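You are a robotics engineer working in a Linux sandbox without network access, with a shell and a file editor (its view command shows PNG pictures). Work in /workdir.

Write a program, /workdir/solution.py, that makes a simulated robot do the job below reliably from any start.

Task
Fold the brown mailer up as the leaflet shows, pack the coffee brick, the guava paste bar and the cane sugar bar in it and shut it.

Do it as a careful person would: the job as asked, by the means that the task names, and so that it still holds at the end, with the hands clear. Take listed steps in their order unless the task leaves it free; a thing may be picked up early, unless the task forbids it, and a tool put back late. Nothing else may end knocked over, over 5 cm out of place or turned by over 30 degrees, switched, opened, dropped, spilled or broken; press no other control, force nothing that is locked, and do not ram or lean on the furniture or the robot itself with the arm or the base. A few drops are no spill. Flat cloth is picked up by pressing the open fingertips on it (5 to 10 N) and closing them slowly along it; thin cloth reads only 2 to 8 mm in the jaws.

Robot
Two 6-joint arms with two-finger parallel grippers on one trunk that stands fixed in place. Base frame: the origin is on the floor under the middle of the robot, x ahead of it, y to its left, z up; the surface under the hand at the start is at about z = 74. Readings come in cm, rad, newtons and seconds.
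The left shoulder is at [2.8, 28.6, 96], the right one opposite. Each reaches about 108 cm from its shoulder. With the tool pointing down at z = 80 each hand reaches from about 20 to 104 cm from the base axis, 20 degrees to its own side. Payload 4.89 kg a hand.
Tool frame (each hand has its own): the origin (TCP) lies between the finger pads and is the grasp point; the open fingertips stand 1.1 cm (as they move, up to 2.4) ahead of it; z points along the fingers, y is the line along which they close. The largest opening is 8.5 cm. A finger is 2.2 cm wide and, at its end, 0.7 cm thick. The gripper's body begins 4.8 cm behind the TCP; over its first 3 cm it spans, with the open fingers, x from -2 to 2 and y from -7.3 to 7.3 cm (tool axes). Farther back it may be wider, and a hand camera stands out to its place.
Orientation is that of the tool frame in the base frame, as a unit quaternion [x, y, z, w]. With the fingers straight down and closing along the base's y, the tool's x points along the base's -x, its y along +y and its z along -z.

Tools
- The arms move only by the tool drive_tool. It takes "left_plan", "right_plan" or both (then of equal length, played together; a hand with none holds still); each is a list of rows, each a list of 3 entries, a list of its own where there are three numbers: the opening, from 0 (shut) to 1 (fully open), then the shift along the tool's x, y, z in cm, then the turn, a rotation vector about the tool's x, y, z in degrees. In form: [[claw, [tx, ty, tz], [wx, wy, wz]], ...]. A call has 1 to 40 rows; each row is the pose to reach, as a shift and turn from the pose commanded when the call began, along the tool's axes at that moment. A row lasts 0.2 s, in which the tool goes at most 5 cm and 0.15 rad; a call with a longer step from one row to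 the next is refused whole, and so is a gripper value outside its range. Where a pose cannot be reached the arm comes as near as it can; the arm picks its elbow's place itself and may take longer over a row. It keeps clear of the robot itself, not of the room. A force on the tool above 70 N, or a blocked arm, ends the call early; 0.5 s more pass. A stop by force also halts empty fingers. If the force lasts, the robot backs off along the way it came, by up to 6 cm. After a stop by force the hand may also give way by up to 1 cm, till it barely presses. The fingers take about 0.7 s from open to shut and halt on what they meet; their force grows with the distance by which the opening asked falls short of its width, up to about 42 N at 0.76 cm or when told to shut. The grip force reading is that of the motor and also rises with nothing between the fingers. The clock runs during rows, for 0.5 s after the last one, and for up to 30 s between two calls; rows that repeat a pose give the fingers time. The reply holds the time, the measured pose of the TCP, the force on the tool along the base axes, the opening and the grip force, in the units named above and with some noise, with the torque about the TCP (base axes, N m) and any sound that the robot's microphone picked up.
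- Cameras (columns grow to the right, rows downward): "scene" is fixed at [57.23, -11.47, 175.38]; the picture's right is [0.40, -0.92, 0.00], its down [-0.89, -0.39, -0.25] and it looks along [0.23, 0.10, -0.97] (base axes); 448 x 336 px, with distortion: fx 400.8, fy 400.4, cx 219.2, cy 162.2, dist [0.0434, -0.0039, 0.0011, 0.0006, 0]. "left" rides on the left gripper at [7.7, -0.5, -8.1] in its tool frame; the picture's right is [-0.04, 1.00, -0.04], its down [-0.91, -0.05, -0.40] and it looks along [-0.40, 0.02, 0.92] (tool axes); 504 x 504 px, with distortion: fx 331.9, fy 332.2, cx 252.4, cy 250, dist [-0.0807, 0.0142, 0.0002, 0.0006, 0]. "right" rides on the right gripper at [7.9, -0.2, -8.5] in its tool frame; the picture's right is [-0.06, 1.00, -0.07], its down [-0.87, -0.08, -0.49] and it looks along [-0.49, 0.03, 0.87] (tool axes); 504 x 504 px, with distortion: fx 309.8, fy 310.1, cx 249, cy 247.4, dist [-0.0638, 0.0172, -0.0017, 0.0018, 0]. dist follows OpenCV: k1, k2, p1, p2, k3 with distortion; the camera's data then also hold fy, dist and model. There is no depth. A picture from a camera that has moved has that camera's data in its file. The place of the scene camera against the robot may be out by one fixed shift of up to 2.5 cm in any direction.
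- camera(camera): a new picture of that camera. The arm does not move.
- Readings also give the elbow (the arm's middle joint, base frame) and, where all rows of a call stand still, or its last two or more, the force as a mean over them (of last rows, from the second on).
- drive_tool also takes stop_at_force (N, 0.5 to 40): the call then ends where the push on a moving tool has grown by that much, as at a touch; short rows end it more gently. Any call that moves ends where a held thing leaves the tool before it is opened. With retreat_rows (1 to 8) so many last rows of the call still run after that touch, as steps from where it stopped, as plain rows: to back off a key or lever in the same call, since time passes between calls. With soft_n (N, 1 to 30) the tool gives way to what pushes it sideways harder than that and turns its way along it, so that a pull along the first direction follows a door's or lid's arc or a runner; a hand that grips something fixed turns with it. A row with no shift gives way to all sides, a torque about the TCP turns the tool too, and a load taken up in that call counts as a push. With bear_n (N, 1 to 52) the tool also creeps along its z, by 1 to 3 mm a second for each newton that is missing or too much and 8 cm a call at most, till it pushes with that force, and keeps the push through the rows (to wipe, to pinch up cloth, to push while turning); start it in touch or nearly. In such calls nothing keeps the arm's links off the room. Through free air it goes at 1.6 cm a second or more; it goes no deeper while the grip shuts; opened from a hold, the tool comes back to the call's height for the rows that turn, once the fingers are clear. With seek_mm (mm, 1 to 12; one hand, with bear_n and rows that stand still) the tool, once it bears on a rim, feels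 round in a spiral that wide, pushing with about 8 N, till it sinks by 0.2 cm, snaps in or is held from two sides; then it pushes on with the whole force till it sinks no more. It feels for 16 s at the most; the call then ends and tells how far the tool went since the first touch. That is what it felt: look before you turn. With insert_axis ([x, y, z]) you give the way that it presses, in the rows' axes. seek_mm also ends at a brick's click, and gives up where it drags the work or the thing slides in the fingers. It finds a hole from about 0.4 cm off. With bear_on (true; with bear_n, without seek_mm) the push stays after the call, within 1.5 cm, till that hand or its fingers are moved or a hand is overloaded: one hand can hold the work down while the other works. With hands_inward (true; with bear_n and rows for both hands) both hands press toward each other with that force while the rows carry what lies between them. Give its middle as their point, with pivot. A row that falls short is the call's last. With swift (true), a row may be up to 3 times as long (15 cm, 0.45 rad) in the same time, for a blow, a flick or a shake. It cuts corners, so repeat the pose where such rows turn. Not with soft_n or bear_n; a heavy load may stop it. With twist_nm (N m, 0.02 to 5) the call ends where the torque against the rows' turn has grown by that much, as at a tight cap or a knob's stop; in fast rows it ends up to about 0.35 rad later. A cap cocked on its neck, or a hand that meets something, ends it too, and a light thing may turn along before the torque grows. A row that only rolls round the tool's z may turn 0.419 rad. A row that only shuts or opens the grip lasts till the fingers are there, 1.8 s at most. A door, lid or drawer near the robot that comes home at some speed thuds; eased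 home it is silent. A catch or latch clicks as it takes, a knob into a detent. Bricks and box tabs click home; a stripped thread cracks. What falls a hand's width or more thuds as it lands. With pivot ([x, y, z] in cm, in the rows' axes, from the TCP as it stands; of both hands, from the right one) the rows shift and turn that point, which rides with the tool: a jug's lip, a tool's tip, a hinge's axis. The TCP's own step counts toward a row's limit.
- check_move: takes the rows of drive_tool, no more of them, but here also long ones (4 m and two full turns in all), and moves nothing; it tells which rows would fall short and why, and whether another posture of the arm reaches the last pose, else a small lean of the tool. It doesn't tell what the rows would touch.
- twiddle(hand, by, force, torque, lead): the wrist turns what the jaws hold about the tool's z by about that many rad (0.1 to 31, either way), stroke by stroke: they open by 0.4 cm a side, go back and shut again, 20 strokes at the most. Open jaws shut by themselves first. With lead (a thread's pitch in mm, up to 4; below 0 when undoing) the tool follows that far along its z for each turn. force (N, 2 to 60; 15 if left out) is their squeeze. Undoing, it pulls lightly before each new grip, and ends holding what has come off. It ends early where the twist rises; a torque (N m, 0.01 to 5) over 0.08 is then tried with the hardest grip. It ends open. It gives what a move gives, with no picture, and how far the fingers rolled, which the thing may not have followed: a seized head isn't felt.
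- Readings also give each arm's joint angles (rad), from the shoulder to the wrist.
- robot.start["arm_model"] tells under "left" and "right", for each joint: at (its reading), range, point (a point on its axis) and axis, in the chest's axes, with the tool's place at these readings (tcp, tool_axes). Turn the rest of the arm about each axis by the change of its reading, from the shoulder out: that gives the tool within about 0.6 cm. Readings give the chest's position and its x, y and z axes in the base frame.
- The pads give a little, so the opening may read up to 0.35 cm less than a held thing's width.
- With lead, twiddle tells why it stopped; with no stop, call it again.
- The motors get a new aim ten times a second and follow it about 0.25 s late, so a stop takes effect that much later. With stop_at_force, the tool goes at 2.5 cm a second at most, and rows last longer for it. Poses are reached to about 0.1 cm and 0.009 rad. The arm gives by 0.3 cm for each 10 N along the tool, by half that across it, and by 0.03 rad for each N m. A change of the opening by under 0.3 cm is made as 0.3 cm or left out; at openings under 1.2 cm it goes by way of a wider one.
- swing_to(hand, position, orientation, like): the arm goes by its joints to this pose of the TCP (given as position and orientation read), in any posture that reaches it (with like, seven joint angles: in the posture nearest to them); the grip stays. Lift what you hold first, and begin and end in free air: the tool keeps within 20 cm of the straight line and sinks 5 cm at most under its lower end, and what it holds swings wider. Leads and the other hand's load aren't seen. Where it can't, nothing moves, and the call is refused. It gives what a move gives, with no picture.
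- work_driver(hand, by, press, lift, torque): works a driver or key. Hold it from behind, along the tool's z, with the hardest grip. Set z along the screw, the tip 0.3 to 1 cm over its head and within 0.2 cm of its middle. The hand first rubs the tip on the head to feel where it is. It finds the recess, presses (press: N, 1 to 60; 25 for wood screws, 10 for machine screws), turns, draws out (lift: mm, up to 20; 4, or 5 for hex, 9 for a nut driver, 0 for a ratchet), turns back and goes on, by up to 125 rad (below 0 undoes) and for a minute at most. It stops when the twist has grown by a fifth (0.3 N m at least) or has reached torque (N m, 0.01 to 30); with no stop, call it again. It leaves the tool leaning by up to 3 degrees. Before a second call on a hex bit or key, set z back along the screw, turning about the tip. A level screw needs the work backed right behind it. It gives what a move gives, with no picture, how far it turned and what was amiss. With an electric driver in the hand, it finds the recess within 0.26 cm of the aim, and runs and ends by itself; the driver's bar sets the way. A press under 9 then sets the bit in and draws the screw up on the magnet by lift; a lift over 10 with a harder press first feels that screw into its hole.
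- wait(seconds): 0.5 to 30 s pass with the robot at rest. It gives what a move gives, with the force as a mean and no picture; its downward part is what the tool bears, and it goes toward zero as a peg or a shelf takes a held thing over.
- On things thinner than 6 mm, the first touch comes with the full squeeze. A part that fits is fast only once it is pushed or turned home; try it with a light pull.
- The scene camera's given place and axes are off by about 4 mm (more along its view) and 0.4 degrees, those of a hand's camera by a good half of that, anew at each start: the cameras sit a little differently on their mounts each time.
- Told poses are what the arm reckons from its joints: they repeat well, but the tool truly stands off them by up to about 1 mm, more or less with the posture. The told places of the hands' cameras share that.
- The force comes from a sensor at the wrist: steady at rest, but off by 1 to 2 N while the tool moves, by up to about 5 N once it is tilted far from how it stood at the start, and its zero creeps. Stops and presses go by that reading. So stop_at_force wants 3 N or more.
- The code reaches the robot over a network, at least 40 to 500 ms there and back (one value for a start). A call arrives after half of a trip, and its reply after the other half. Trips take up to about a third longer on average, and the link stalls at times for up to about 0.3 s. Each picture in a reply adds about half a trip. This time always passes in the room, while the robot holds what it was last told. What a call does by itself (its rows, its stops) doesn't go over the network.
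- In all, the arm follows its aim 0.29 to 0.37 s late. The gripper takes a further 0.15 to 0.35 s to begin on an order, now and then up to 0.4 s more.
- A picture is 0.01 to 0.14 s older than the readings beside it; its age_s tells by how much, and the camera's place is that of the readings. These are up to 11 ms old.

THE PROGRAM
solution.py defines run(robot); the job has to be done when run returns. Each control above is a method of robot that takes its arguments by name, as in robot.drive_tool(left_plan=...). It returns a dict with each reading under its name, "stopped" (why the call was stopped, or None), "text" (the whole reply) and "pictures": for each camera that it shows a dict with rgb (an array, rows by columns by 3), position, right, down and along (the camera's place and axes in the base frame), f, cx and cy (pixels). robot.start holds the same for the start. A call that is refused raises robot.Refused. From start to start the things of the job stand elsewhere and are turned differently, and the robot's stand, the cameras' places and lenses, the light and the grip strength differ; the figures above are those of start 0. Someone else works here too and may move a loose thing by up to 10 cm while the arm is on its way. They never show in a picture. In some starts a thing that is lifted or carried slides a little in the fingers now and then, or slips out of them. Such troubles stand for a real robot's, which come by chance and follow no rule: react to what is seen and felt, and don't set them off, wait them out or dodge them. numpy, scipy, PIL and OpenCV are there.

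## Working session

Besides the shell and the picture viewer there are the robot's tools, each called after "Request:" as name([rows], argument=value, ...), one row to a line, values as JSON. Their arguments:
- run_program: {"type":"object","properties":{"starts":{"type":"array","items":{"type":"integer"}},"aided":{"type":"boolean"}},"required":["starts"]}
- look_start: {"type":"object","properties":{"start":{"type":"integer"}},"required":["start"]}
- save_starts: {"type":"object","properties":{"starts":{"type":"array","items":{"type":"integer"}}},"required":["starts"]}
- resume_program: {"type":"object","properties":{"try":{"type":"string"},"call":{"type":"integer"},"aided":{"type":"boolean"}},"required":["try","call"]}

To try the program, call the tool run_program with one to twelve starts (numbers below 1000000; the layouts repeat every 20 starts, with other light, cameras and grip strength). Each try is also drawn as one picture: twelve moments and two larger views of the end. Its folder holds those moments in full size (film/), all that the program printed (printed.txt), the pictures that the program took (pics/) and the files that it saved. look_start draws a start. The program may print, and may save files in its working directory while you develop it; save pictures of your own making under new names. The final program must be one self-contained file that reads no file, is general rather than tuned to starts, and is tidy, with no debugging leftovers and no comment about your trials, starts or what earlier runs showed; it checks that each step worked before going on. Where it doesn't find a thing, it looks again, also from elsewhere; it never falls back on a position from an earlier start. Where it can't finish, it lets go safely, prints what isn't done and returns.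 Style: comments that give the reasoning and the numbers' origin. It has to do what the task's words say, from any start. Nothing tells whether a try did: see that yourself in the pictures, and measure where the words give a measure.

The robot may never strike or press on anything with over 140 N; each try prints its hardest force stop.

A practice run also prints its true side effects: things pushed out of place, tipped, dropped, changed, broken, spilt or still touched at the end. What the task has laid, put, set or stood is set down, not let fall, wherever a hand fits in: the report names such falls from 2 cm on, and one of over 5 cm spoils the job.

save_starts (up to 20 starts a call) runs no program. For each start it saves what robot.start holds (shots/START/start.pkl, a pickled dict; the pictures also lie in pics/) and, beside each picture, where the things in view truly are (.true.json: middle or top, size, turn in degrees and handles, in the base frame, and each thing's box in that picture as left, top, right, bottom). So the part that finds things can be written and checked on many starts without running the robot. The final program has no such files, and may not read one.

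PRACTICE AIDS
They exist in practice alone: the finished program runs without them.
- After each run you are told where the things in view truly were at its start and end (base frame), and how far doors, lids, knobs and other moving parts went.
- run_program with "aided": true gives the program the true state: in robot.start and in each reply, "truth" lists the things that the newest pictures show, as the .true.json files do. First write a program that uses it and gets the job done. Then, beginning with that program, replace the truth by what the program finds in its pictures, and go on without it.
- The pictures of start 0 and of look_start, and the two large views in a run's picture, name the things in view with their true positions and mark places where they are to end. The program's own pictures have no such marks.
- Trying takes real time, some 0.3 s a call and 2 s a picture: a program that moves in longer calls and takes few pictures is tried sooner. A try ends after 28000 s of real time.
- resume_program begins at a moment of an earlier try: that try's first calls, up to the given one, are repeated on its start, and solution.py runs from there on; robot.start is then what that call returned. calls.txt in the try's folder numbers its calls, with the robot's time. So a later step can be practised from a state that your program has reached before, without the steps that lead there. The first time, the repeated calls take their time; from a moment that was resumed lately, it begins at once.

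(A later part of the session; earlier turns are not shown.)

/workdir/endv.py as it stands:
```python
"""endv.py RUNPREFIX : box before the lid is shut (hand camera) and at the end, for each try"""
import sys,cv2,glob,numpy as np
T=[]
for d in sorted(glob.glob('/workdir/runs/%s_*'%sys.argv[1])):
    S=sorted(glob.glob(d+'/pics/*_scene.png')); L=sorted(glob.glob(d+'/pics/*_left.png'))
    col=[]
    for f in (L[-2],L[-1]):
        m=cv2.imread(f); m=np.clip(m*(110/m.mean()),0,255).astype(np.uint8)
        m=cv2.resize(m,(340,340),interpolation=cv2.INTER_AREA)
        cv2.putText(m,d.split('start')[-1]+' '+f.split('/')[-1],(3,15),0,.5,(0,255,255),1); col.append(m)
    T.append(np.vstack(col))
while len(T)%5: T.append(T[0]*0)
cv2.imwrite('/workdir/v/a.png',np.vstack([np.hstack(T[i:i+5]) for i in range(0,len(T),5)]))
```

View /workdir/v/a.png

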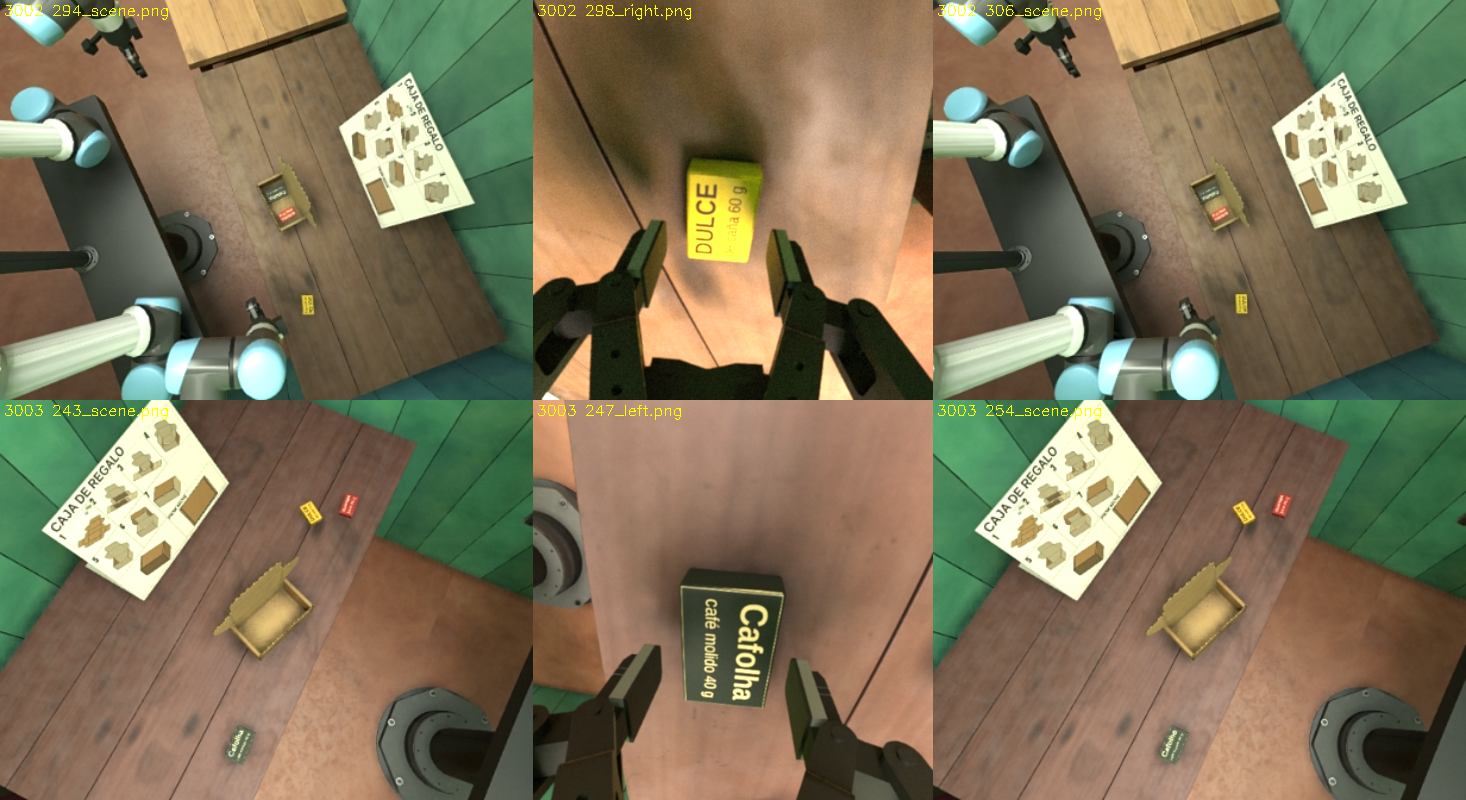

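Request:
run_program(starts=[3001,3004,3005,3007,3009,3011,3014,3015,3017,3018])

```text
start 3001: the program ran to its end; ended at 863 s after 414 calls; force stops 0; side effects: none; picture: runs/054_start3001/film.png
truly, at the start (base frame, cm): brown mailer middle [70.7, -12.6, 74.1], turned 66.0 degrees; coffee brick middle [54.8, -35.5, 75.0], turned 77.0 degrees; brown mailer inside top [70.4, -12.5, 74.3], turned 66.0 degrees; guava paste bar middle [83.8, 15.8, 74.8], turned -106.0 degrees; cane sugar bar middle [66.1, -44.6, 74.8], turned -26.0 degrees; brown mailer right lid wing middle [59.8, 3.8, 74.1], turned to 0.0 degrees (shut 90.0, open 0.0); brown mailer left inner wall middle [62.7, -30.6, 74.1], turned to -0.0 degrees (shut 90.0, open 0.0); brown mailer tuck flap middle [48.3, -2.7, 74.1], turned to -0.0 degrees (shut 90.0, open 0.0); brown mailer right back ear middle [67.7, 1.0, 74.1], turned to 0.0 degrees (shut 90.0, open 0.0); brown mailer left wall top middle [64.2, -27.4, 74.1], turned to -0.0 degrees (shut 90.0, open 0.0); brown mailer lid middle [55.5, -5.9, 74.1], turned to -0.0 degrees (shut 90.0, open 0.0); brown mailer left outer wall middle [65.6, -24.1, 74.1], turned to -0.0 degrees (shut 90.0, open 0.0); brown mailer back wall middle [63.0, -9.2, 74.1], turned to -0.0 degrees (shut 90.0, open 0.0); brown mailer left front ear middle [73.7, -26.3, 74.1], turned to -0.0 degrees (shut 90.0, open 0.0); brown mailer left back ear middle [58.6, -19.6, 74.1], turned to 0.0 degrees (shut 90.0, open 0.0); brown mailer right wall top middle [77.3, 2.2, 74.1], turned to -0.0 degrees (shut 90.0, open 0.0)
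truly, at the end (base frame, cm): brown mailer middle [71.5, -12.6, 74.1], turned -91.0 degrees; brown mailer left wall top middle [71.7, -3.6, 80.6], turned to 94.4 degrees (shut 90.0, open 0.0); brown mailer right wall top middle [71.2, -21.6, 80.6], turned to 94.7 degrees (shut 90.0, open 0.0); brown mailer left outer wall middle [71.7, -3.3, 77.4], turned to 89.6 degrees (shut 90.0, open 0.0); brown mailer right outer wall middle [71.2, -22.0, 77.4], turned to 89.6 degrees (shut 90.0, open 0.0); brown mailer left lid wing middle [71.9, -4.5, 78.0], turned to 92.1 degrees (shut 90.0, open 0.0); brown mailer left inner wall middle [71.7, -4.0, 77.4], turned to 84.9 degrees (shut 90.0, open 0.0); brown mailer right lid wing middle [71.4, -20.8, 78.0], turned to 91.2 degrees (shut 90.0, open 0.0); brown mailer right inner wall middle [71.2, -21.3, 77.4], turned to 84.6 degrees (shut 90.0, open 0.0); brown mailer lid middle [71.5, -12.6, 80.4], turned to 91.4 degrees (shut 90.0, open 0.0); brown mailer back wall middle [76.6, -12.7, 77.4], turned to 91.1 degrees (shut 90.0, open 0.0); brown mailer tuck flap middle [66.6, -12.5, 77.3], turned to 88.2 degrees (shut 90.0, open 0.0); brown mailer front wall middle [66.3, -12.5, 77.3], turned to 89.3 degrees (shut 90.0, open 0.0); leaflet middle [107.3, -21.0, 87.2], turned -94.0 degrees
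truly, parts that move: brown mailer right lid wing turns from 90 (shut) to 0 (open) degrees: 0 at the start, -0.3 to 163.8 on the way, 91.2 at the end; brown mailer left inner wall turns from 90 (shut) to 0 (open) degrees: -0 at the start, -0 to 109.3 on the way, 84.9 at the end; brown mailer tuck flap turns from 90 (shut) to 0 (open) degrees: -0 at the start, -0.7 to 117 on the way, 88.2 at the end; brown mailer right back ear turns from 90 (shut) to 0 (open) degrees: 0 at the start, -74.8 to 162.8 on the way, 89.4 at the end; brown mailer left wall top turns from 90 (shut) to 0 (open) degrees: -0 at the start, -0 to 95.5 on the way, 94.4 at the end; brown mailer lid turns from 90 (shut) to 0 (open) degrees: -0 at the start, -4.1 to 91.5 on the way, 91.4 at the end; brown mailer left outer wall turns from 90 (shut) to 0 (open) degrees: -0 at the start, -0 to 90.4 on the way, 89.6 at the end; brown mailer back wall turns from 90 (shut) to 0 (open) degrees: -0 at the start, -0 to 161.6 on the way, 91.1 at the end
Trouble: the guava paste bar is not between the fingers.
Trouble: the guava paste bar is not between the fingers.
Trouble: the cane sugar bar is not between the fingers.
Trouble: the cane sugar bar is not between the fingers.
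The mailer is folded, packed and shut.

start 3004: the program ran to its end; ended at 661 s after 332 calls; force stops 0; side effects: none; picture: runs/054_start3004/film.png
truly, at the start (base frame, cm): brown mailer middle [54.1, -19.0, 73.9], turned -92.0 degrees; coffee brick middle [50.5, 23.8, 74.8], turned -108.0 degrees; brown mailer inside top [54.5, -19.0, 74.1], turned -92.0 degrees; guava paste bar middle [62.2, -39.2, 74.6], turned 117.0 degrees; cane sugar bar middle [49.9, -49.6, 74.6], turned -132.0 degrees; brown mailer left inner wall middle [54.8, 0.6, 73.9], turned to -0.0 degrees (shut 90.0, open 0.0); brown mailer left wall top middle [54.7, -2.9, 73.9], turned to -0.0 degrees (shut 90.0, open 0.0); brown mailer left back ear middle [62.8, -8.1, 73.9], turned to 0.0 degrees (shut 90.0, open 0.0); brown mailer left outer wall middle [54.6, -6.4, 73.9], turned to -0.0 degrees (shut 90.0, open 0.0); brown mailer left lid wing middle [71.1, -9.1, 73.9], turned to 0.0 degrees (shut 90.0, open 0.0); brown mailer right inner wall middle [53.4, -38.7, 73.9], turned to -0.0 degrees (shut 90.0, open 0.0); brown mailer right wall top middle [53.5, -35.2, 73.9], turned to -0.0 degrees (shut 90.0, open 0.0); brown mailer left front ear middle [46.3, -7.5, 73.9], turned to -0.0 degrees (shut 90.0, open 0.0); brown mailer right outer wall middle [53.7, -31.6, 73.9], turned to -0.0 degrees (shut 90.0, open 0.0); brown mailer right front ear middle [45.5, -30.0, 73.9], turned to -0.0 degrees (shut 90.0, open 0.0); brown mailer back wall middle [62.5, -19.3, 73.9], turned to -0.0 degrees (shut 90.0, open 0.0)
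truly, at the end (base frame, cm): brown mailer middle [53.9, -18.6, 73.9], turned -90.0 degrees; brown mailer right wall top middle [54.0, -27.6, 80.4], turned to 94.7 degrees (shut 90.0, open 0.0); brown mailer left wall top middle [53.9, -9.5, 80.4], turned to 91.0 degrees (shut 90.0, open 0.0); brown mailer right outer wall middle [54.0, -27.9, 77.2], turned to 89.6 degrees (shut 90.0, open 0.0); brown mailer left outer wall middle [53.9, -9.2, 77.2], turned to 89.6 degrees (shut 90.0, open 0.0); brown mailer right lid wing middle [54.2, -26.7, 77.8], turned to 92.3 degrees (shut 90.0, open 0.0); brown mailer right inner wall middle [54.0, -27.2, 77.2], turned to 84.7 degrees (shut 90.0, open 0.0); brown mailer left inner wall middle [53.9, -9.9, 77.3], turned to 88.4 degrees (shut 90.0, open 0.0); brown mailer left lid wing middle [54.1, -10.4, 77.8], turned to 91.7 degrees (shut 90.0, open 0.0); brown mailer lid middle [54.0, -18.6, 80.2], turned to 91.4 degrees (shut 90.0, open 0.0); brown mailer back wall middle [59.0, -18.5, 77.2], turned to 91.1 degrees (shut 90.0, open 0.0); brown mailer tuck flap middle [49.1, -18.6, 77.1], turned to 88.2 degrees (shut 90.0, open 0.0); brown mailer front wall middle [48.8, -18.6, 77.2], turned to 89.2 degrees (shut 90.0, open 0.0)
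truly, parts that move: brown mailer left inner wall turns from 90 (shut) to 0 (open) degrees: -0 at the start, -0 to 109.4 on the way, 88.4 at the end; brown mailer left wall top turns from 90 (shut) to 0 (open) degrees: -0 at the start, -0.4 to 94.5 on the way, 91 at the end; brown mailer left back ear turns from 90 (shut) to 0 (open) degrees: 0 at the start, -77.6 to 163.1 on the way, 89.4 at the end; brown mailer left outer wall turns from 90 (shut) to 0 (open) degrees: -0 at the start, -0 to 90.4 on the way, 89.6 at the end; brown mailer left lid wing turns from 90 (shut) to 0 (open) degrees: 0 at the start, -0.2 to 165 on the way, 91.7 at the end; brown mailer right inner wall turns from 90 (shut) to 0 (open) degrees: -0 at the start, -0 to 109.4 on the way, 84.7 at the end; brown mailer right wall top turns from 90 (shut) to 0 (open) degrees: -0 at the start, -0.4 to 94.9 on the way, 94.7 at the end; brown mailer left front ear turns from 90 (shut) to 0 (open) degrees: -0 at the start, -73.6 to 168.1 on the way, 89.5 at the end
The mailer is folded, packed and shut.

start 3005: the program ran to its end; ended at 715 s after 361 calls; force stops 0; side effects: none; picture: runs/054_start3005/film.png
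truly, at the start (base frame, cm): brown mailer middle [63.3, 1.0, 74.8], turned -110.0 degrees; coffee brick middle [65.7, -21.2, 75.6], turned -113.0 degrees; brown mailer inside top [63.6, 0.9, 75.0], turned -110.0 degrees; guava paste bar middle [87.5, -27.1, 75.6], turned -134.0 degrees; cane sugar bar middle [57.1, 27.7, 75.4], turned -154.0 degrees; brown mailer left inner wall middle [70.1, 19.5, 74.8], turned to -0.0 degrees (shut 90.0, open 0.0); brown mailer left wall top middle [68.9, 16.2, 74.8], turned to -0.0 degrees (shut 90.0, open 0.0); brown mailer left front ear middle [59.4, 14.4, 74.8], turned to -0.0 degrees (shut 90.0, open 0.0); brown mailer left outer wall middle [67.6, 12.8, 74.8], turned to -0.0 degrees (shut 90.0, open 0.0); brown mailer left back ear middle [74.9, 8.7, 74.8], turned to 0.0 degrees (shut 90.0, open 0.0); brown mailer right inner wall middle [56.4, -17.4, 74.8], turned to -0.0 degrees (shut 90.0, open 0.0); brown mailer front wall middle [55.4, 3.9, 74.8], turned to 0.0 degrees (shut 90.0, open 0.0); brown mailer right wall top middle [57.6, -14.2, 74.8], turned to -0.0 degrees (shut 90.0, open 0.0); brown mailer right outer wall middle [58.9, -10.8, 74.8], turned to -0.0 degrees (shut 90.0, open 0.0); brown mailer back wall middle [71.1, -1.9, 74.8], turned to -0.0 degrees (shut 90.0, open 0.0); brown mailer left lid wing middle [82.5, 5.2, 74.8], turned to 0.0 degrees (shut 90.0, open 0.0)
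truly, at the end (base frame, cm): brown mailer middle [64.1, 1.0, 74.8], turned -110.0 degrees; brown mailer right wall top middle [60.9, -7.5, 81.3], turned to 94.3 degrees (shut 90.0, open 0.0); brown mailer left wall top middle [67.2, 9.4, 81.3], turned to 94.7 degrees (shut 90.0, open 0.0); brown mailer right outer wall middle [60.8, -7.8, 78.1], turned to 89.6 degrees (shut 90.0, open 0.0); brown mailer right lid wing middle [61.4, -6.7, 78.7], turned to 91.6 degrees (shut 90.0, open 0.0); brown mailer left outer wall middle [67.4, 9.8, 78.1], turned to 89.6 degrees (shut 90.0, open 0.0); brown mailer right inner wall middle [61.1, -7.1, 78.1], turned to 85.0 degrees (shut 90.0, open 0.0); brown mailer left inner wall middle [67.1, 9.1, 78.1], turned to 84.7 degrees (shut 90.0, open 0.0); brown mailer left lid wing middle [67.1, 8.6, 78.7], turned to 91.5 degrees (shut 90.0, open 0.0); brown mailer lid middle [64.1, 1.0, 81.1], turned to 91.4 degrees (shut 90.0, open 0.0); brown mailer front wall middle [59.2, 2.8, 78.0], turned to 89.2 degrees (shut 90.0, open 0.0); brown mailer tuck flap middle [59.5, 2.7, 78.0], turned to 88.2 degrees (shut 90.0, open 0.0); brown mailer back wall middle [68.9, -0.8, 78.1], turned to 91.1 degrees (shut 90.0, open 0.0); leaflet middle [103.3, 21.2, 87.9], turned -79.0 degrees
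truly, parts that move: brown mailer left inner wall turns from 90 (shut) to 0 (open) degrees: -0 at the start, -0 to 109.4 on the way, 84.7 at the end; brown mailer left wall top turns from 90 (shut) to 0 (open) degrees: -0 at the start, -0.4 to 96.1 on the way, 94.7 at the end; brown mailer left front ear turns from 90 (shut) to 0 (open) degrees: -0 at the start, -67.9 to 164.6 on the way, 89.4 at the end; brown mailer left outer wall turns from 90 (shut) to 0 (open) degrees: -0 at the start, -0 to 90.4 on the way, 89.6 at the end; brown mailer left back ear turns from 90 (shut) to 0 (open) degrees: 0 at the start, -76.2 to 162.1 on the way, 89.4 at the end; brown mailer right inner wall turns from 90 (shut) to 0 (open) degrees: -0 at the start, -0 to 109.3 on the way, 85 at the end; brown mailer front wall turns from 90 (shut) to 0 (open) degrees: 0 at the start, 0 to 160 on the way, 89.2 at the end; brown mailer right wall top turns from 90 (shut) to 0 (open) degrees: -0 at the start, -0.3 to 94.4 on the way, 94.3 at the end
Trouble: the front wall did not come up.
The mailer is folded, packed and shut.

start 3007: the program ran to its end; ended at 757 s after 360 calls; force stops 0; side effects: none; picture: runs/054_start3007/film.png
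truly, at the start (base frame, cm): brown mailer middle [69.3, -12.8, 74.4], turned 112.0 degrees; coffee brick middle [89.9, -47.7, 75.3], turned -64.0 degrees; brown mailer inside top [68.9, -12.9, 74.6], turned 112.0 degrees; guava paste bar middle [69.5, 18.1, 75.1], turned 46.0 degrees; cane sugar bar middle [58.9, -51.1, 75.1], turned -28.0 degrees; brown mailer left lid wing middle [57.9, -28.8, 74.4], turned to 0.0 degrees (shut 90.0, open 0.0); brown mailer left back ear middle [65.9, -26.3, 74.4], turned to 0.0 degrees (shut 90.0, open 0.0); brown mailer right inner wall middle [61.8, 5.5, 74.4], turned to 0.0 degrees (shut 90.0, open 0.0); brown mailer right wall top middle [63.2, 2.2, 74.4], turned to 0.0 degrees (shut 90.0, open 0.0); brown mailer right back ear middle [57.4, -5.5, 74.4], turned to 0.0 degrees (shut 90.0, open 0.0); brown mailer lid middle [53.8, -19.1, 74.4], turned to -0.0 degrees (shut 90.0, open 0.0); brown mailer tuck flap middle [46.6, -22.0, 74.4], turned to -0.0 degrees (shut 90.0, open 0.0); brown mailer right outer wall middle [64.5, -1.1, 74.4], turned to -0.0 degrees (shut 90.0, open 0.0); brown mailer left inner wall middle [76.7, -31.0, 74.4], turned to -0.0 degrees (shut 90.0, open 0.0); brown mailer left wall top middle [75.4, -27.8, 74.4], turned to -0.0 degrees (shut 90.0, open 0.0); brown mailer left outer wall middle [74.0, -24.4, 74.4], turned to -0.0 degrees (shut 90.0, open 0.0)
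truly, at the end (base frame, cm): brown mailer middle [70.4, -13.4, 74.4], turned -92.0 degrees; brown mailer left wall top middle [70.6, -4.4, 81.0], turned to 85.3 degrees (shut 90.0, open 0.0); brown mailer right wall top middle [70.1, -22.4, 80.9], turned to 94.7 degrees (shut 90.0, open 0.0); brown mailer left outer wall middle [70.6, -4.1, 77.7], turned to 89.6 degrees (shut 90.0, open 0.0); brown mailer right outer wall middle [70.1, -22.8, 77.7], turned to 89.6 degrees (shut 90.0, open 0.0); brown mailer left inner wall middle [70.6, -4.8, 77.8], turned to 94.0 degrees (shut 90.0, open 0.0); brown mailer left lid wing middle [70.8, -5.3, 78.3], turned to 93.3 degrees (shut 90.0, open 0.0); brown mailer right lid wing middle [70.3, -21.5, 78.3], turned to 92.0 degrees (shut 90.0, open 0.0); brown mailer right inner wall middle [70.1, -22.0, 77.7], turned to 84.6 degrees (shut 90.0, open 0.0); brown mailer lid middle [70.4, -13.4, 80.7], turned to 91.4 degrees (shut 90.0, open 0.0); brown mailer back wall middle [75.5, -13.6, 77.7], turned to 91.1 degrees (shut 90.0, open 0.0); brown mailer tuck flap middle [65.5, -13.3, 77.6], turned to 88.2 degrees (shut 90.0, open 0.0); brown mailer front wall middle [65.2, -13.3, 77.6], turned to 89.3 degrees (shut 90.0, open 0.0); leaflet middle [109.6, -30.3, 87.5], turned -98.0 degrees
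truly, parts that move: brown mailer left lid wing turns from 90 (shut) to 0 (open) degrees: 0 at the start, -0.4 to 167.6 on the way, 93.3 at the end; brown mailer left back ear turns from 90 (shut) to 0 (open) degrees: 0 at the start, -77.1 to 164.1 on the way, 89.4 at the end; brown mailer right inner wall turns from 90 (shut) to 0 (open) degrees: 0 at the start, 0 to 103.5 on the way, 84.6 at the end; brown mailer right wall top turns from 90 (shut) to 0 (open) degrees: 0 at the start, -0.3 to 95.7 on the way, 94.7 at the end; brown mailer right back ear turns from 90 (shut) to 0 (open) degrees: 0 at the start, -77.1 to 162.2 on the way, 89.5 at the end; brown mailer lid turns from 90 (shut) to 0 (open) degrees: -0 at the start, -3.8 to 91.5 on the way, 91.4 at the end; brown mailer tuck flap turns from 90 (shut) to 0 (open) degrees: -0 at the start, -0.7 to 119.7 on the way, 88.2 at the end; brown mailer right outer wall turns from 90 (shut) to 0 (open) degrees: -0 at the start, -0 to 90.4 on the way, 89.6 at the end
Trouble: the cane sugar bar is not between the fingers.
The mailer is folded, packed and shut.

start 3009: the program ran to its end; ended at 912 s after 406 calls; force stops 0; side effects: none; picture: runs/054_start3009/film.png
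truly, at the start (base frame, cm): brown mailer middle [81.4, 0.7, 74.4], turned 93.0 degrees; coffee brick middle [69.6, 25.2, 75.3], turned 1.0 degrees; brown mailer inside top [81.0, 0.7, 74.6], turned 93.0 degrees; guava paste bar middle [58.0, -24.5, 75.1], turned -131.0 degrees; cane sugar bar middle [72.5, -31.5, 75.1], turned -17.0 degrees; brown mailer right lid wing middle [64.3, 10.4, 74.4], turned to 0.0 degrees (shut 90.0, open 0.0); brown mailer right back ear middle [72.6, 11.5, 74.4], turned to 0.0 degrees (shut 90.0, open 0.0); brown mailer tuck flap middle [57.0, -0.6, 74.4], turned to -0.0 degrees (shut 90.0, open 0.0); brown mailer lid middle [64.8, -0.2, 74.4], turned to -0.0 degrees (shut 90.0, open 0.0); brown mailer right inner wall middle [80.4, 20.3, 74.4], turned to -0.0 degrees (shut 90.0, open 0.0); brown mailer right wall top middle [80.6, 16.8, 74.4], turned to -0.0 degrees (shut 90.0, open 0.0); brown mailer right outer wall middle [80.8, 13.3, 74.4], turned to -0.0 degrees (shut 90.0, open 0.0); brown mailer back wall middle [73.0, 0.2, 74.4], turned to -0.0 degrees (shut 90.0, open 0.0); brown mailer left lid wing middle [65.4, -10.7, 74.4], turned to 0.0 degrees (shut 90.0, open 0.0); brown mailer left inner wall middle [82.5, -19.0, 74.4], turned to -0.0 degrees (shut 90.0, open 0.0); brown mailer left back ear middle [73.8, -11.0, 74.4], turned to 0.0 degrees (shut 90.0, open 0.0)
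truly, at the end (base frame, cm): brown mailer middle [79.4, 0.4, 74.4], turned -95.0 degrees; brown mailer right wall top middle [78.6, -8.6, 80.9], turned to 94.6 degrees (shut 90.0, open 0.0); brown mailer left wall top middle [80.3, 9.3, 80.9], turned to 94.7 degrees (shut 90.0, open 0.0); brown mailer right outer wall middle [78.6, -9.0, 77.7], turned to 89.6 degrees (shut 90.0, open 0.0); brown mailer left outer wall middle [80.3, 9.7, 77.7], turned to 89.6 degrees (shut 90.0, open 0.0); brown mailer right lid wing middle [78.8, -7.8, 78.3], turned to 90.6 degrees (shut 90.0, open 0.0); brown mailer right inner wall middle [78.6, -8.2, 77.7], turned to 84.7 degrees (shut 90.0, open 0.0); brown mailer left inner wall middle [80.2, 9.0, 77.7], turned to 84.7 degrees (shut 90.0, open 0.0); brown mailer left lid wing middle [80.3, 8.4, 78.3], turned to 92.6 degrees (shut 90.0, open 0.0); brown mailer lid middle [79.5, 0.4, 80.7], turned to 91.4 degrees (shut 90.0, open 0.0); brown mailer back wall middle [84.5, -0.1, 77.7], turned to 91.1 degrees (shut 90.0, open 0.0); brown mailer tuck flap middle [74.6, 0.8, 77.6], turned to 88.2 degrees (shut 90.0, open 0.0); brown mailer front wall middle [74.3, 0.8, 77.6], turned to 89.3 degrees (shut 90.0, open 0.0); leaflet middle [110.7, -7.4, 87.5], turned -92.0 degrees
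truly, parts that move: brown mailer right lid wing turns from 90 (shut) to 0 (open) degrees: 0 at the start, -0.3 to 162.6 on the way, 90.6 at the end; brown mailer right back ear turns from 90 (shut) to 0 (open) degrees: 0 at the start, -75 to 164 on the way, 89.5 at the end; brown mailer tuck flap turns from 90 (shut) to 0 (open) degrees: -0 at the start, -0.6 to 115.5 on the way, 88.2 at the end; brown mailer lid turns from 90 (shut) to 0 (open) degrees: -0 at the start, -4.2 to 91.5 on the way, 91.4 at the end; brown mailer right inner wall turns from 90 (shut) to 0 (open) degrees: -0 at the start, -0 to 109.3 on the way, 84.7 at the end; brown mailer right wall top turns from 90 (shut) to 0 (open) degrees: -0 at the start, -0.3 to 94.7 on the way, 94.6 at the end; brown mailer right outer wall turns from 90 (shut) to 0 (open) degrees: -0 at the start, -0 to 90.4 on the way, 89.6 at the end; brown mailer back wall turns from 90 (shut) to 0 (open) degrees: -0 at the start, -0 to 161.4 on the way, 91.1 at the end
Trouble: the front wall did not come up.
The mailer is folded, packed and shut.

start 3011: the program ran to its end; ended at 788 s after 326 calls; force stops 0; side effects: none; picture: runs/054_start3011/film.png
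truly, at the start (base frame, cm): brown mailer middle [61.2, 0.7, 73.6], turned -112.0 degrees; coffee brick middle [45.6, -24.4, 74.5], turned 71.0 degrees; brown mailer inside top [61.5, 0.6, 73.8], turned -112.0 degrees; guava paste bar middle [77.0, -30.1, 74.4], turned -72.0 degrees; cane sugar bar middle [59.8, 21.3, 74.4], turned -35.0 degrees; brown mailer left front ear middle [57.8, 14.2, 73.6], turned to -0.0 degrees (shut 90.0, open 0.0); brown mailer left wall top middle [67.3, 15.7, 73.6], turned to -0.0 degrees (shut 90.0, open 0.0); brown mailer left inner wall middle [68.6, 18.9, 73.6], turned to -0.0 degrees (shut 90.0, open 0.0); brown mailer left outer wall middle [65.9, 12.4, 73.6], turned to -0.0 degrees (shut 90.0, open 0.0); brown mailer left back ear middle [73.0, 8.0, 73.6], turned to 0.0 degrees (shut 90.0, open 0.0); brown mailer front wall middle [53.4, 3.9, 73.6], turned to 0.0 degrees (shut 90.0, open 0.0); brown mailer back wall middle [69.0, -2.5, 73.6], turned to -0.0 degrees (shut 90.0, open 0.0); brown mailer left lid wing middle [80.5, 4.2, 73.6], turned to 0.0 degrees (shut 90.0, open 0.0); brown mailer right front ear middle [49.3, -6.6, 73.6], turned to -0.0 degrees (shut 90.0, open 0.0); brown mailer lid middle [76.6, -5.6, 73.6], turned to -0.0 degrees (shut 90.0, open 0.0); brown mailer right inner wall middle [53.7, -17.5, 73.6], turned to -0.0 degrees (shut 90.0, open 0.0)
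truly, at the end (base frame, cm): brown mailer middle [61.8, 0.9, 73.6], turned -112.0 degrees; brown mailer right wall top middle [58.4, -7.5, 80.1], turned to 92.6 degrees (shut 90.0, open 0.0); brown mailer left wall top middle [65.2, 9.2, 80.1], turned to 94.7 degrees (shut 90.0, open 0.0); brown mailer right outer wall middle [58.3, -7.8, 76.9], turned to 89.6 degrees (shut 90.0, open 0.0); brown mailer left outer wall middle [65.3, 9.6, 76.9], turned to 89.6 degrees (shut 90.0, open 0.0); brown mailer right lid wing middle [58.9, -6.7, 77.5], turned to 91.9 degrees (shut 90.0, open 0.0); brown mailer right inner wall middle [58.6, -7.1, 76.9], turned to 86.8 degrees (shut 90.0, open 0.0); brown mailer left inner wall middle [65.0, 8.9, 76.9], turned to 84.7 degrees (shut 90.0, open 0.0); brown mailer left lid wing middle [65.0, 8.3, 77.5], turned to 94.0 degrees (shut 90.0, open 0.0); brown mailer lid middle [61.8, 0.9, 79.9], turned to 91.4 degrees (shut 90.0, open 0.0); brown mailer front wall middle [57.0, 2.8, 76.9], turned to 89.3 degrees (shut 90.0, open 0.0); brown mailer tuck flap middle [57.3, 2.7, 76.8], turned to 88.2 degrees (shut 90.0, open 0.0); brown mailer back wall middle [66.5, -1.0, 76.9], turned to 91.1 degrees (shut 90.0, open 0.0)
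truly, parts that move: brown mailer left front ear turns from 90 (shut) to 0 (open) degrees: -0 at the start, -73.4 to 165.2 on the way, 89.5 at the end; brown mailer left wall top turns from 90 (shut) to 0 (open) degrees: -0 at the start, -0.4 to 97.1 on the way, 94.7 at the end; brown mailer left inner wall turns from 90 (shut) to 0 (open) degrees: -0 at the start, -0 to 109.7 on the way, 84.7 at the end; brown mailer left outer wall turns from 90 (shut) to 0 (open) degrees: -0 at the start, -0 to 90.4 on the way, 89.6 at the end; brown mailer left back ear turns from 90 (shut) to 0 (open) degrees: 0 at the start, -76 to 163.4 on the way, 89.4 at the end; brown mailer front wall turns from 90 (shut) to 0 (open) degrees: 0 at the start, 0 to 161.5 on the way, 89.3 at the end; brown mailer back wall turns from 90 (shut) to 0 (open) degrees: -0 at the start, -0 to 161.9 on the way, 91.1 at the end; brown mailer left lid wing turns from 90 (shut) to 0 (open) degrees: 0 at the start, -0.1 to 167.8 on the way, 94 at the end
The mailer is folded, packed and shut.

start 3014: the program ran to its end; ended at 724 s after 324 calls; force stops 0; side effects: none; picture: runs/054_start3014/film.png
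truly, at the start (base frame, cm): brown mailer middle [68.0, 2.1, 73.2], turned -95.0 degrees; coffee brick middle [85.0, 18.3, 74.0], turned 41.0 degrees; brown mailer inside top [68.4, 2.0, 73.4], turned -95.0 degrees; guava paste bar middle [83.6, -21.0, 73.9], turned 179.0 degrees; cane sugar bar middle [73.4, -32.5, 74.0], turned 46.0 degrees; brown mailer left front ear middle [60.8, 14.0, 73.2], turned to -0.0 degrees (shut 90.0, open 0.0); brown mailer left wall top middle [69.4, 18.2, 73.2], turned to -0.0 degrees (shut 90.0, open 0.0); brown mailer left inner wall middle [69.7, 21.7, 73.2], turned to -0.0 degrees (shut 90.0, open 0.0); brown mailer left outer wall middle [69.1, 14.6, 73.2], turned to -0.0 degrees (shut 90.0, open 0.0); brown mailer right inner wall middle [66.2, -17.5, 73.2], turned to -0.0 degrees (shut 90.0, open 0.0); brown mailer left back ear middle [77.2, 12.5, 73.2], turned to 0.0 degrees (shut 90.0, open 0.0); brown mailer front wall middle [59.6, 2.8, 73.2], turned to 0.0 degrees (shut 90.0, open 0.0); brown mailer right wall top middle [66.5, -14.1, 73.2], turned to -0.0 degrees (shut 90.0, open 0.0); brown mailer right outer wall middle [66.8, -10.5, 73.2], turned to -0.0 degrees (shut 90.0, open 0.0); brown mailer back wall middle [76.3, 1.3, 73.2], turned to -0.0 degrees (shut 90.0, open 0.0); brown mailer right back ear middle [75.2, -9.9, 73.2], turned to 0.0 degrees (shut 90.0, open 0.0)
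truly, at the end (base frame, cm): brown mailer left wall top middle [68.7, 11.7, 79.7], turned to 87.3 degrees (shut 90.0, open 0.0); brown mailer right wall top middle [67.7, -6.3, 79.7], turned to 93.5 degrees (shut 90.0, open 0.0); brown mailer left outer wall middle [68.7, 12.0, 76.5], turned to 89.6 degrees (shut 90.0, open 0.0); brown mailer right outer wall middle [67.7, -6.7, 76.5], turned to 89.6 degrees (shut 90.0, open 0.0); brown mailer left inner wall middle [68.7, 11.3, 76.6], turned to 92.0 degrees (shut 90.0, open 0.0); brown mailer left lid wing middle [68.8, 10.7, 77.1], turned to 93.2 degrees (shut 90.0, open 0.0); brown mailer right lid wing middle [67.9, -5.4, 77.1], turned to 92.1 degrees (shut 90.0, open 0.0); brown mailer right inner wall middle [67.7, -6.0, 76.5], turned to 85.8 degrees (shut 90.0, open 0.0); brown mailer lid middle [68.2, 2.7, 79.5], turned to 91.4 degrees (shut 90.0, open 0.0); brown mailer back wall middle [73.3, 2.4, 76.5], turned to 91.1 degrees (shut 90.0, open 0.0); brown mailer tuck flap middle [63.3, 2.9, 76.4], turned to 88.2 degrees (shut 90.0, open 0.0); brown mailer front wall middle [63.0, 3.0, 76.4], turned to 89.3 degrees (shut 90.0, open 0.0)
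truly, parts that move: brown mailer left front ear turns from 90 (shut) to 0 (open) degrees: -0 at the start, -71.6 to 165.6 on the way, 89.4 at the end; brown mailer left wall top turns from 90 (shut) to 0 (open) degrees: -0 at the start, -0.4 to 95.9 on the way, 87.3 at the end; brown mailer left inner wall turns from 90 (shut) to 0 (open) degrees: -0 at the start, -0 to 109.5 on the way, 92 at the end; brown mailer left outer wall turns from 90 (shut) to 0 (open) degrees: -0 at the start, -0 to 90.4 on the way, 89.6 at the end; brown mailer right inner wall turns from 90 (shut) to 0 (open) degrees: -0 at the start, -0 to 109.7 on the way, 85.8 at the end; brown mailer left back ear turns from 90 (shut) to 0 (open) degrees: 0 at the start, -77.1 to 162.5 on the way, 89.4 at the end; brown mailer front wall turns from 90 (shut) to 0 (open) degrees: 0 at the start, 0 to 160.9 on the way, 89.3 at the end; brown mailer right wall top turns from 90 (shut) to 0 (open) degrees: -0 at the start, -0.3 to 93.6 on the way, 93.5 at the end
The mailer is folded, packed and shut.

start 3015: the program ran to its end; ended at 656 s after 322 calls; force stops 0; side effects: none; picture: runs/054_start3015/film.png
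truly, at the start (base frame, cm): brown mailer middle [67.2, 14.1, 73.5], turned -109.0 degrees; coffee brick middle [91.5, -6.1, 74.4], turned 142.0 degrees; brown mailer inside top [67.6, 14.0, 73.7], turned -109.0 degrees; guava paste bar middle [56.9, 44.6, 74.2], turned 59.0 degrees; cane sugar bar middle [78.8, -22.6, 74.3], turned -7.0 degrees; brown mailer left inner wall middle [73.6, 32.7, 73.5], turned to -0.0 degrees (shut 90.0, open 0.0); brown mailer left wall top middle [72.5, 29.4, 73.5], turned to -0.0 degrees (shut 90.0, open 0.0); brown mailer left front ear middle [63.1, 27.4, 73.5], turned to -0.0 degrees (shut 90.0, open 0.0); brown mailer left outer wall middle [71.3, 26.0, 73.5], turned to -0.0 degrees (shut 90.0, open 0.0); brown mailer right inner wall middle [60.9, -4.5, 73.5], turned to -0.0 degrees (shut 90.0, open 0.0); brown mailer right wall top middle [62.0, -1.2, 73.5], turned to -0.0 degrees (shut 90.0, open 0.0); brown mailer right outer wall middle [63.2, 2.2, 73.5], turned to -0.0 degrees (shut 90.0, open 0.0); brown mailer left back ear middle [78.7, 22.1, 73.5], turned to 0.0 degrees (shut 90.0, open 0.0); brown mailer right back ear middle [71.4, 0.8, 73.5], turned to 0.0 degrees (shut 90.0, open 0.0); brown mailer front wall middle [59.3, 16.8, 73.5], turned to 0.0 degrees (shut 90.0, open 0.0); brown mailer right front ear middle [55.8, 6.1, 73.5], turned to -0.0 degrees (shut 90.0, open 0.0)
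truly, at the end (base frame, cm): brown mailer middle [67.7, 14.5, 73.5], turned -110.0 degrees; brown mailer right wall top middle [64.6, 6.0, 80.0], turned to 94.3 degrees (shut 90.0, open 0.0); brown mailer left wall top middle [70.8, 23.0, 80.0], turned to 94.6 degrees (shut 90.0, open 0.0); brown mailer right outer wall middle [64.5, 5.7, 76.8], turned to 89.6 degrees (shut 90.0, open 0.0); brown mailer left outer wall middle [70.9, 23.3, 76.8], turned to 89.6 degrees (shut 90.0, open 0.0); brown mailer right lid wing middle [65.1, 6.8, 77.5], turned to 91.8 degrees (shut 90.0, open 0.0); brown mailer right inner wall middle [64.7, 6.4, 76.8], turned to 85.0 degrees (shut 90.0, open 0.0); brown mailer left inner wall middle [70.6, 22.6, 76.8], turned to 84.7 degrees (shut 90.0, open 0.0); brown mailer left lid wing middle [70.6, 22.0, 77.5], turned to 92.5 degrees (shut 90.0, open 0.0); brown mailer lid middle [67.7, 14.5, 79.8], turned to 91.4 degrees (shut 90.0, open 0.0); brown mailer front wall middle [62.8, 16.3, 76.8], turned to 89.3 degrees (shut 90.0, open 0.0); brown mailer tuck flap middle [63.1, 16.2, 76.7], turned to 88.2 degrees (shut 90.0, open 0.0); brown mailer back wall middle [72.5, 12.8, 76.8], turned to 91.1 degrees (shut 90.0, open 0.0); leaflet middle [107.3, 21.7, 86.7], turned -82.0 degrees
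truly, parts that move: brown mailer left inner wall turns from 90 (shut) to 0 (open) degrees: -0 at the start, -0 to 109.3 on the way, 84.7 at the end; brown mailer left wall top turns from 90 (shut) to 0 (open) degrees: -0 at the start, -0.4 to 96.3 on the way, 94.6 at the end; brown mailer left front ear turns from 90 (shut) to 0 (open) degrees: -0 at the start, -71.2 to 167.2 on the way, 89.5 at the end; brown mailer left outer wall turns from 90 (shut) to 0 (open) degrees: -0 at the start, -0 to 90.4 on the way, 89.6 at the end; brown mailer right inner wall turns from 90 (shut) to 0 (open) degrees: -0 at the start, -0 to 100 on the way, 85 at the end; brown mailer right wall top turns from 90 (shut) to 0 (open) degrees: -0 at the start, -0.4 to 97.5 on the way, 94.3 at the end; brown mailer right outer wall turns from 90 (shut) to 0 (open) degrees: -0 at the start, -0 to 90.4 on the way, 89.6 at the end; brown mailer left back ear turns from 90 (shut) to 0 (open) degrees: 0 at the start, -76.5 to 160.7 on the way, 89.4 at the end
The mailer is folded, packed and shut.

start 3017: the program ran to its end; ended at 644 s after 328 calls; force stops 0; side effects: none; picture: runs/054_start3017/film.png
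truly, at the start (base frame, cm): brown mailer middle [58.0, -13.9, 74.6], turned -82.0 degrees; coffee brick middle [76.7, -34.4, 75.5], turned -75.0 degrees; brown mailer inside top [58.4, -13.8, 74.7], turned -82.0 degrees; guava paste bar middle [59.0, 16.0, 75.3], turned 51.0 degrees; cane sugar bar middle [74.2, -43.4, 75.3], turned 9.0 degrees; brown mailer left inner wall middle [55.1, 5.6, 74.6], turned to -0.0 degrees (shut 90.0, open 0.0); brown mailer left wall top middle [55.7, 2.2, 74.6], turned to -0.0 degrees (shut 90.0, open 0.0); brown mailer left outer wall middle [56.2, -1.4, 74.6], turned to -0.0 degrees (shut 90.0, open 0.0); brown mailer right inner wall middle [60.9, -33.3, 74.6], turned to -0.0 degrees (shut 90.0, open 0.0); brown mailer left back ear middle [64.5, -1.5, 74.6], turned to 0.0 degrees (shut 90.0, open 0.0); brown mailer left front ear middle [48.2, -3.9, 74.6], turned to -0.0 degrees (shut 90.0, open 0.0); brown mailer right wall top middle [60.4, -29.9, 74.6], turned to -0.0 degrees (shut 90.0, open 0.0); brown mailer right outer wall middle [59.9, -26.3, 74.6], turned to -0.0 degrees (shut 90.0, open 0.0); brown mailer left lid wing middle [72.9, -1.0, 74.6], turned to 0.0 degrees (shut 90.0, open 0.0); brown mailer right back ear middle [67.8, -23.8, 74.6], turned to 0.0 degrees (shut 90.0, open 0.0); brown mailer back wall middle [66.3, -12.6, 74.6], turned to -0.0 degrees (shut 90.0, open 0.0)
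truly, at the end (base frame, cm): brown mailer middle [58.3, -14.0, 74.6], turned -81.0 degrees; brown mailer right wall top middle [59.7, -22.9, 81.0], turned to 94.6 degrees (shut 90.0, open 0.0); brown mailer left wall top middle [56.8, -5.1, 81.0], turned to 94.5 degrees (shut 90.0, open 0.0); brown mailer right outer wall middle [59.8, -23.3, 77.8], turned to 89.6 degrees (shut 90.0, open 0.0); brown mailer left outer wall middle [56.8, -4.8, 77.8], turned to 89.6 degrees (shut 90.0, open 0.0); brown mailer right inner wall middle [59.7, -22.6, 77.8], turned to 84.8 degrees (shut 90.0, open 0.0); brown mailer right lid wing middle [59.7, -22.0, 78.5], turned to 92.3 degrees (shut 90.0, open 0.0); brown mailer left lid wing middle [57.2, -6.0, 78.5], turned to 91.5 degrees (shut 90.0, open 0.0); brown mailer left inner wall middle [56.9, -5.5, 77.8], turned to 84.9 degrees (shut 90.0, open 0.0); brown mailer lid middle [58.3, -14.0, 80.8], turned to 91.4 degrees (shut 90.0, open 0.0); brown mailer tuck flap middle [53.5, -14.8, 77.7], turned to 88.2 degrees (shut 90.0, open 0.0); brown mailer front wall middle [53.2, -14.9, 77.8], turned to 89.2 degrees (shut 90.0, open 0.0); brown mailer back wall middle [63.3, -13.2, 77.8], turned to 91.1 degrees (shut 90.0, open 0.0)
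truly, parts that move: brown mailer left inner wall turns from 90 (shut) to 0 (open) degrees: -0 at the start, -0 to 109.2 on the way, 84.9 at the end; brown mailer left wall top turns from 90 (shut) to 0 (open) degrees: -0 at the start, -0.3 to 94.6 on the way, 94.5 at the end; brown mailer left outer wall turns from 90 (shut) to 0 (open) degrees: -0 at the start, -0 to 90.4 on the way, 89.6 at the end; brown mailer right inner wall turns from 90 (shut) to 0 (open) degrees: -0 at the start, -0 to 109.3 on the way, 84.8 at the end; brown mailer left back ear turns from 90 (shut) to 0 (open) degrees: 0 at the start, -41.3 to 165.5 on the way, 89.5 at the end; brown mailer left front ear turns from 90 (shut) to 0 (open) degrees: -0 at the start, -68.3 to 166.9 on the way, 89.5 at the end; brown mailer right wall top turns from 90 (shut) to 0 (open) degrees: -0 at the start, -0.4 to 97.4 on the way, 94.6 at the end; brown mailer right outer wall turns from 90 (shut) to 0 (open) degrees: -0 at the start, -0 to 90.4 on the way, 89.6 at the end
The mailer is folded, packed and shut.

start 3018: the program ran to its end; ended at 840 s after 341 calls; force stops 0; side effects: none; picture: runs/054_start3018/film.png
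truly, at the start (base frame, cm): brown mailer middle [63.3, 7.0, 74.8], turned -72.0 degrees; coffee brick middle [79.0, -21.4, 75.7], turned -179.0 degrees; brown mailer inside top [63.7, 7.1, 75.0], turned -72.0 degrees; guava paste bar middle [70.2, 32.0, 75.5], turned 80.0 degrees; cane sugar bar middle [86.9, -12.4, 75.6], turned -81.0 degrees; brown mailer left inner wall middle [57.1, 25.6, 74.8], turned to -0.0 degrees (shut 90.0, open 0.0); brown mailer left wall top middle [58.2, 22.3, 74.8], turned to -0.0 degrees (shut 90.0, open 0.0); brown mailer left back ear middle [67.5, 20.3, 74.8], turned to 0.0 degrees (shut 90.0, open 0.0); brown mailer left outer wall middle [59.3, 18.9, 74.8], turned to -0.0 degrees (shut 90.0, open 0.0); brown mailer left lid wing middle [75.7, 22.3, 74.8], turned to 0.0 degrees (shut 90.0, open 0.0); brown mailer left front ear middle [51.9, 15.0, 74.8], turned to -0.0 degrees (shut 90.0, open 0.0); brown mailer right front ear middle [59.0, -6.3, 74.8], turned to -0.0 degrees (shut 90.0, open 0.0); brown mailer back wall middle [71.3, 9.6, 74.8], turned to -0.0 degrees (shut 90.0, open 0.0); brown mailer lid middle [79.1, 12.2, 74.8], turned to -0.0 degrees (shut 90.0, open 0.0); brown mailer right wall top middle [68.4, -8.4, 74.8], turned to -0.0 degrees (shut 90.0, open 0.0); brown mailer right inner wall middle [69.5, -11.7, 74.8], turned to -0.0 degrees (shut 90.0, open 0.0)
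truly, at the end (base frame, cm): brown mailer middle [63.8, 6.6, 74.8], turned -73.0 degrees; brown mailer left wall top middle [61.2, 15.2, 81.3], turned to 94.7 degrees (shut 90.0, open 0.0); brown mailer right wall top middle [66.5, -2.0, 81.3], turned to 94.7 degrees (shut 90.0, open 0.0); brown mailer left outer wall middle [61.1, 15.5, 78.1], turned to 89.6 degrees (shut 90.0, open 0.0); brown mailer right outer wall middle [66.6, -2.3, 78.1], turned to 89.6 degrees (shut 90.0, open 0.0); brown mailer left lid wing middle [61.6, 14.4, 78.7], turned to 92.0 degrees (shut 90.0, open 0.0); brown mailer left inner wall middle [61.3, 14.9, 78.1], turned to 84.7 degrees (shut 90.0, open 0.0); brown mailer right inner wall middle [66.4, -1.6, 78.1], turned to 84.6 degrees (shut 90.0, open 0.0); brown mailer right lid wing middle [66.4, -1.1, 78.7], turned to 92.4 degrees (shut 90.0, open 0.0); brown mailer lid middle [63.9, 6.6, 81.1], turned to 91.4 degrees (shut 90.0, open 0.0); brown mailer front wall middle [58.9, 5.1, 78.0], turned to 89.3 degrees (shut 90.0, open 0.0); brown mailer tuck flap middle [59.2, 5.2, 78.0], turned to 88.2 degrees (shut 90.0, open 0.0); brown mailer back wall middle [68.7, 8.1, 78.1], turned to 91.1 degrees (shut 90.0, open 0.0); leaflet middle [99.6, 28.0, 87.9], turned -73.0 degrees
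truly, parts that move: brown mailer left inner wall turns from 90 (shut) to 0 (open) degrees: -0 at the start, -0 to 99.8 on the way, 84.7 at the end; brown mailer left wall top turns from 90 (shut) to 0 (open) degrees: -0 at the start, -0.3 to 94.8 on the way, 94.7 at the end; brown mailer left back ear turns from 90 (shut) to 0 (open) degrees: 0 at the start, -74 to 162.8 on the way, 89.5 at the end; brown mailer left outer wall turns from 90 (shut) to 0 (open) degrees: -0 at the start, -0 to 90.4 on the way, 89.6 at the end; brown mailer left lid wing turns from 90 (shut) to 0 (open) degrees: 0 at the start, -0.4 to 164.2 on the way, 92 at the end; brown mailer left front ear turns from 90 (shut) to 0 (open) degrees: -0 at the start, -70.2 to 164.8 on the way, 89.5 at the end; brown mailer right front ear turns from 90 (shut) to 0 (open) degrees: -0 at the start, -70.2 to 165 on the way, 89.4 at the end; brown mailer back wall turns from 90 (shut) to 0 (open) degrees: -0 at the start, -0 to 161.4 on the way, 91.1 at the end
The mailer is folded, packed and shut.
```

```bash
cd /workdir && sed -n 255,272p runs/053_start3003/calls.txt | tr '\n' ';'; echo; sed -n 308,324p runs/053_start3002/calls.txt | tr '\n' ';'
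```

```text
255 543.6 s drive_tool;256 543.8 s camera;257 544.3 s camera;258 544.6 s camera;259 544.9 s camera;260 548.3 s drive_tool;261 552.4 s drive_tool;262 554.0 s drive_tool;263 556.8 s drive_tool;264 561.4 s drive_tool;265 561.6 s camera;266 566.3 s drive_tool;267 566.5 s camera;268 568.7 s drive_tool;269 568.9 s camera;270 571.0 s drive_tool;271 572.8 s drive_tool;272 574.1 s drive_tool;
308 586.1 s drive_tool;309 589.0 s drive_tool;310 593.1 s drive_tool;311 595.6 s drive_tool;312 598.5 s drive_tool;313 602.5 s drive_tool;314 602.5 s camera;315 602.7 s camera;316 602.8 s camera;317 604.6 s drive_tool;318 612.3 s drive_tool;319 616.2 s drive_tool;320 618.8 s drive_tool;321 623.7 s drive_tool;322 624.6 s drive_tool;323 624.7 s camera;324 624.8 s camera;
```

```bash
cd /workdir && python3 endv.py 054 && ls runs/054_start3001/pics/*.png | xargs -n1 basename | tr '\n' ' ' | sed 's/.*\(2[45][0-9]_scene.png 2[45][0-9]_left.png 2[45][0-9]_right.png\)/\1/; s/.png//g'; echo; awk '$1>255 && $1<365 {printf "%s%s ", $1, substr($4,1,1)}' runs/054_start3001/calls.txt; echo;  ls runs/054_start3007/pics/*.png | xargs -n1 basename | tr '\n' ' ' | sed 's/.png//g' | tail -c 700; echo; awk '$1>255 && $1<325 {printf "%s%s ", $1, substr($4,1,1)}' runs/054_start3007/calls.txt
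```

```text
253_scene 254_left 255_right 259_scene 261_right 263_right 268_right 269_scene 270_left 271_right 277_scene 279_left 281_left 289_scene 291_scene 292_left 293_right 295_scene 297_left 299_left 306_scene 308_scene 309_left 310_right 312_scene 314_left 316_left 321_left 322_scene 323_left 324_right 330_scene 332_right 334_right 341_scene 343_scene 344_left 345_right 347_scene 349_right 351_right 359_scene 361_scene 362_left 363_right 365_scene 367_right 369_right 374_right 375_scene 376_left 377_right 383_scene 384_left 385_right 397_scene 398_left 399_right 406_scene 407_left 408_right 409_scene 410_left 411_right 422_scene 423_left 424_right 426_scene 427_left 428_right 443_scene 444_left 445_right 
256d 257d 258d 259c 260d 261c 262c 263c 264d 265c 266d 267c 268d 269c 270d 271d 272d 273d 274d 275d 276c 277d 278c 279c 280c 281d 282c 283d 284c 285d 286c 287d 288d 289d 290d 291c 292c 293c 294c 295d 296d 297d 298d 299d 300c 301d 302c 303d 304c 305d 306d 307d 308d 309d 310d 311c 312d 313c 314c 315c 316d 317c 318d 319c 320d 321c 322d 323d 324d 325d 326d 327d 328d 329c 330d 331c 332c 333c 334d 335c 336d 337c 338d 339c 340d 341d 342d 343d 344c 345c 346c 347c 348d 349d 350d 351d 352d 353c 354c 355c 356d 357d 358d 359d 360d 361d 362d 363d 364d 
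e 181_left 182_right 186_scene 187_left 188_right 189_scene 190_left 191_right 198_scene 199_left 200_right 219_scene 220_left 221_right 224_scene 225_left 226_right 231_scene 232_left 233_right 251_scene 252_left 253_right 257_scene 259_right 261_right 266_right 267_scene 268_left 269_right 275_scene 277_left 279_left 284_left 285_scene 286_left 287_right 293_scene 295_right 297_right 305_scene 307_scene 308_left 309_right 311_scene 313_right 315_right 320_right 321_scene 322_left 323_right 329_scene 330_left 331_right 343_scene 344_left 345_right 352_scene 353_left 354_right 355_scene 356_left 357_right 368_scene 369_left 370_right 372_scene 373_left 374_right 389_scene 390_left 391_right 
256c 257c 258d 259d 260d 261d 262d 263c 264d 265c 266d 267c 268d 269d 270d 271d 272d 273d 274d 275c 276d 277c 278c 279c 280d 281c 282d 283c 284d 285c 286d 287d 288d 289d 290c 291c 292c 293c 294d 295d 296d 297d 298d 299c 300c 301c 302d 303d 304d 305d 306d 307d 308d 309d 310d 311d 312d 313c 314c 315c 316d 317d 318d 319d 320d 321d 322c 323c 324c 
```

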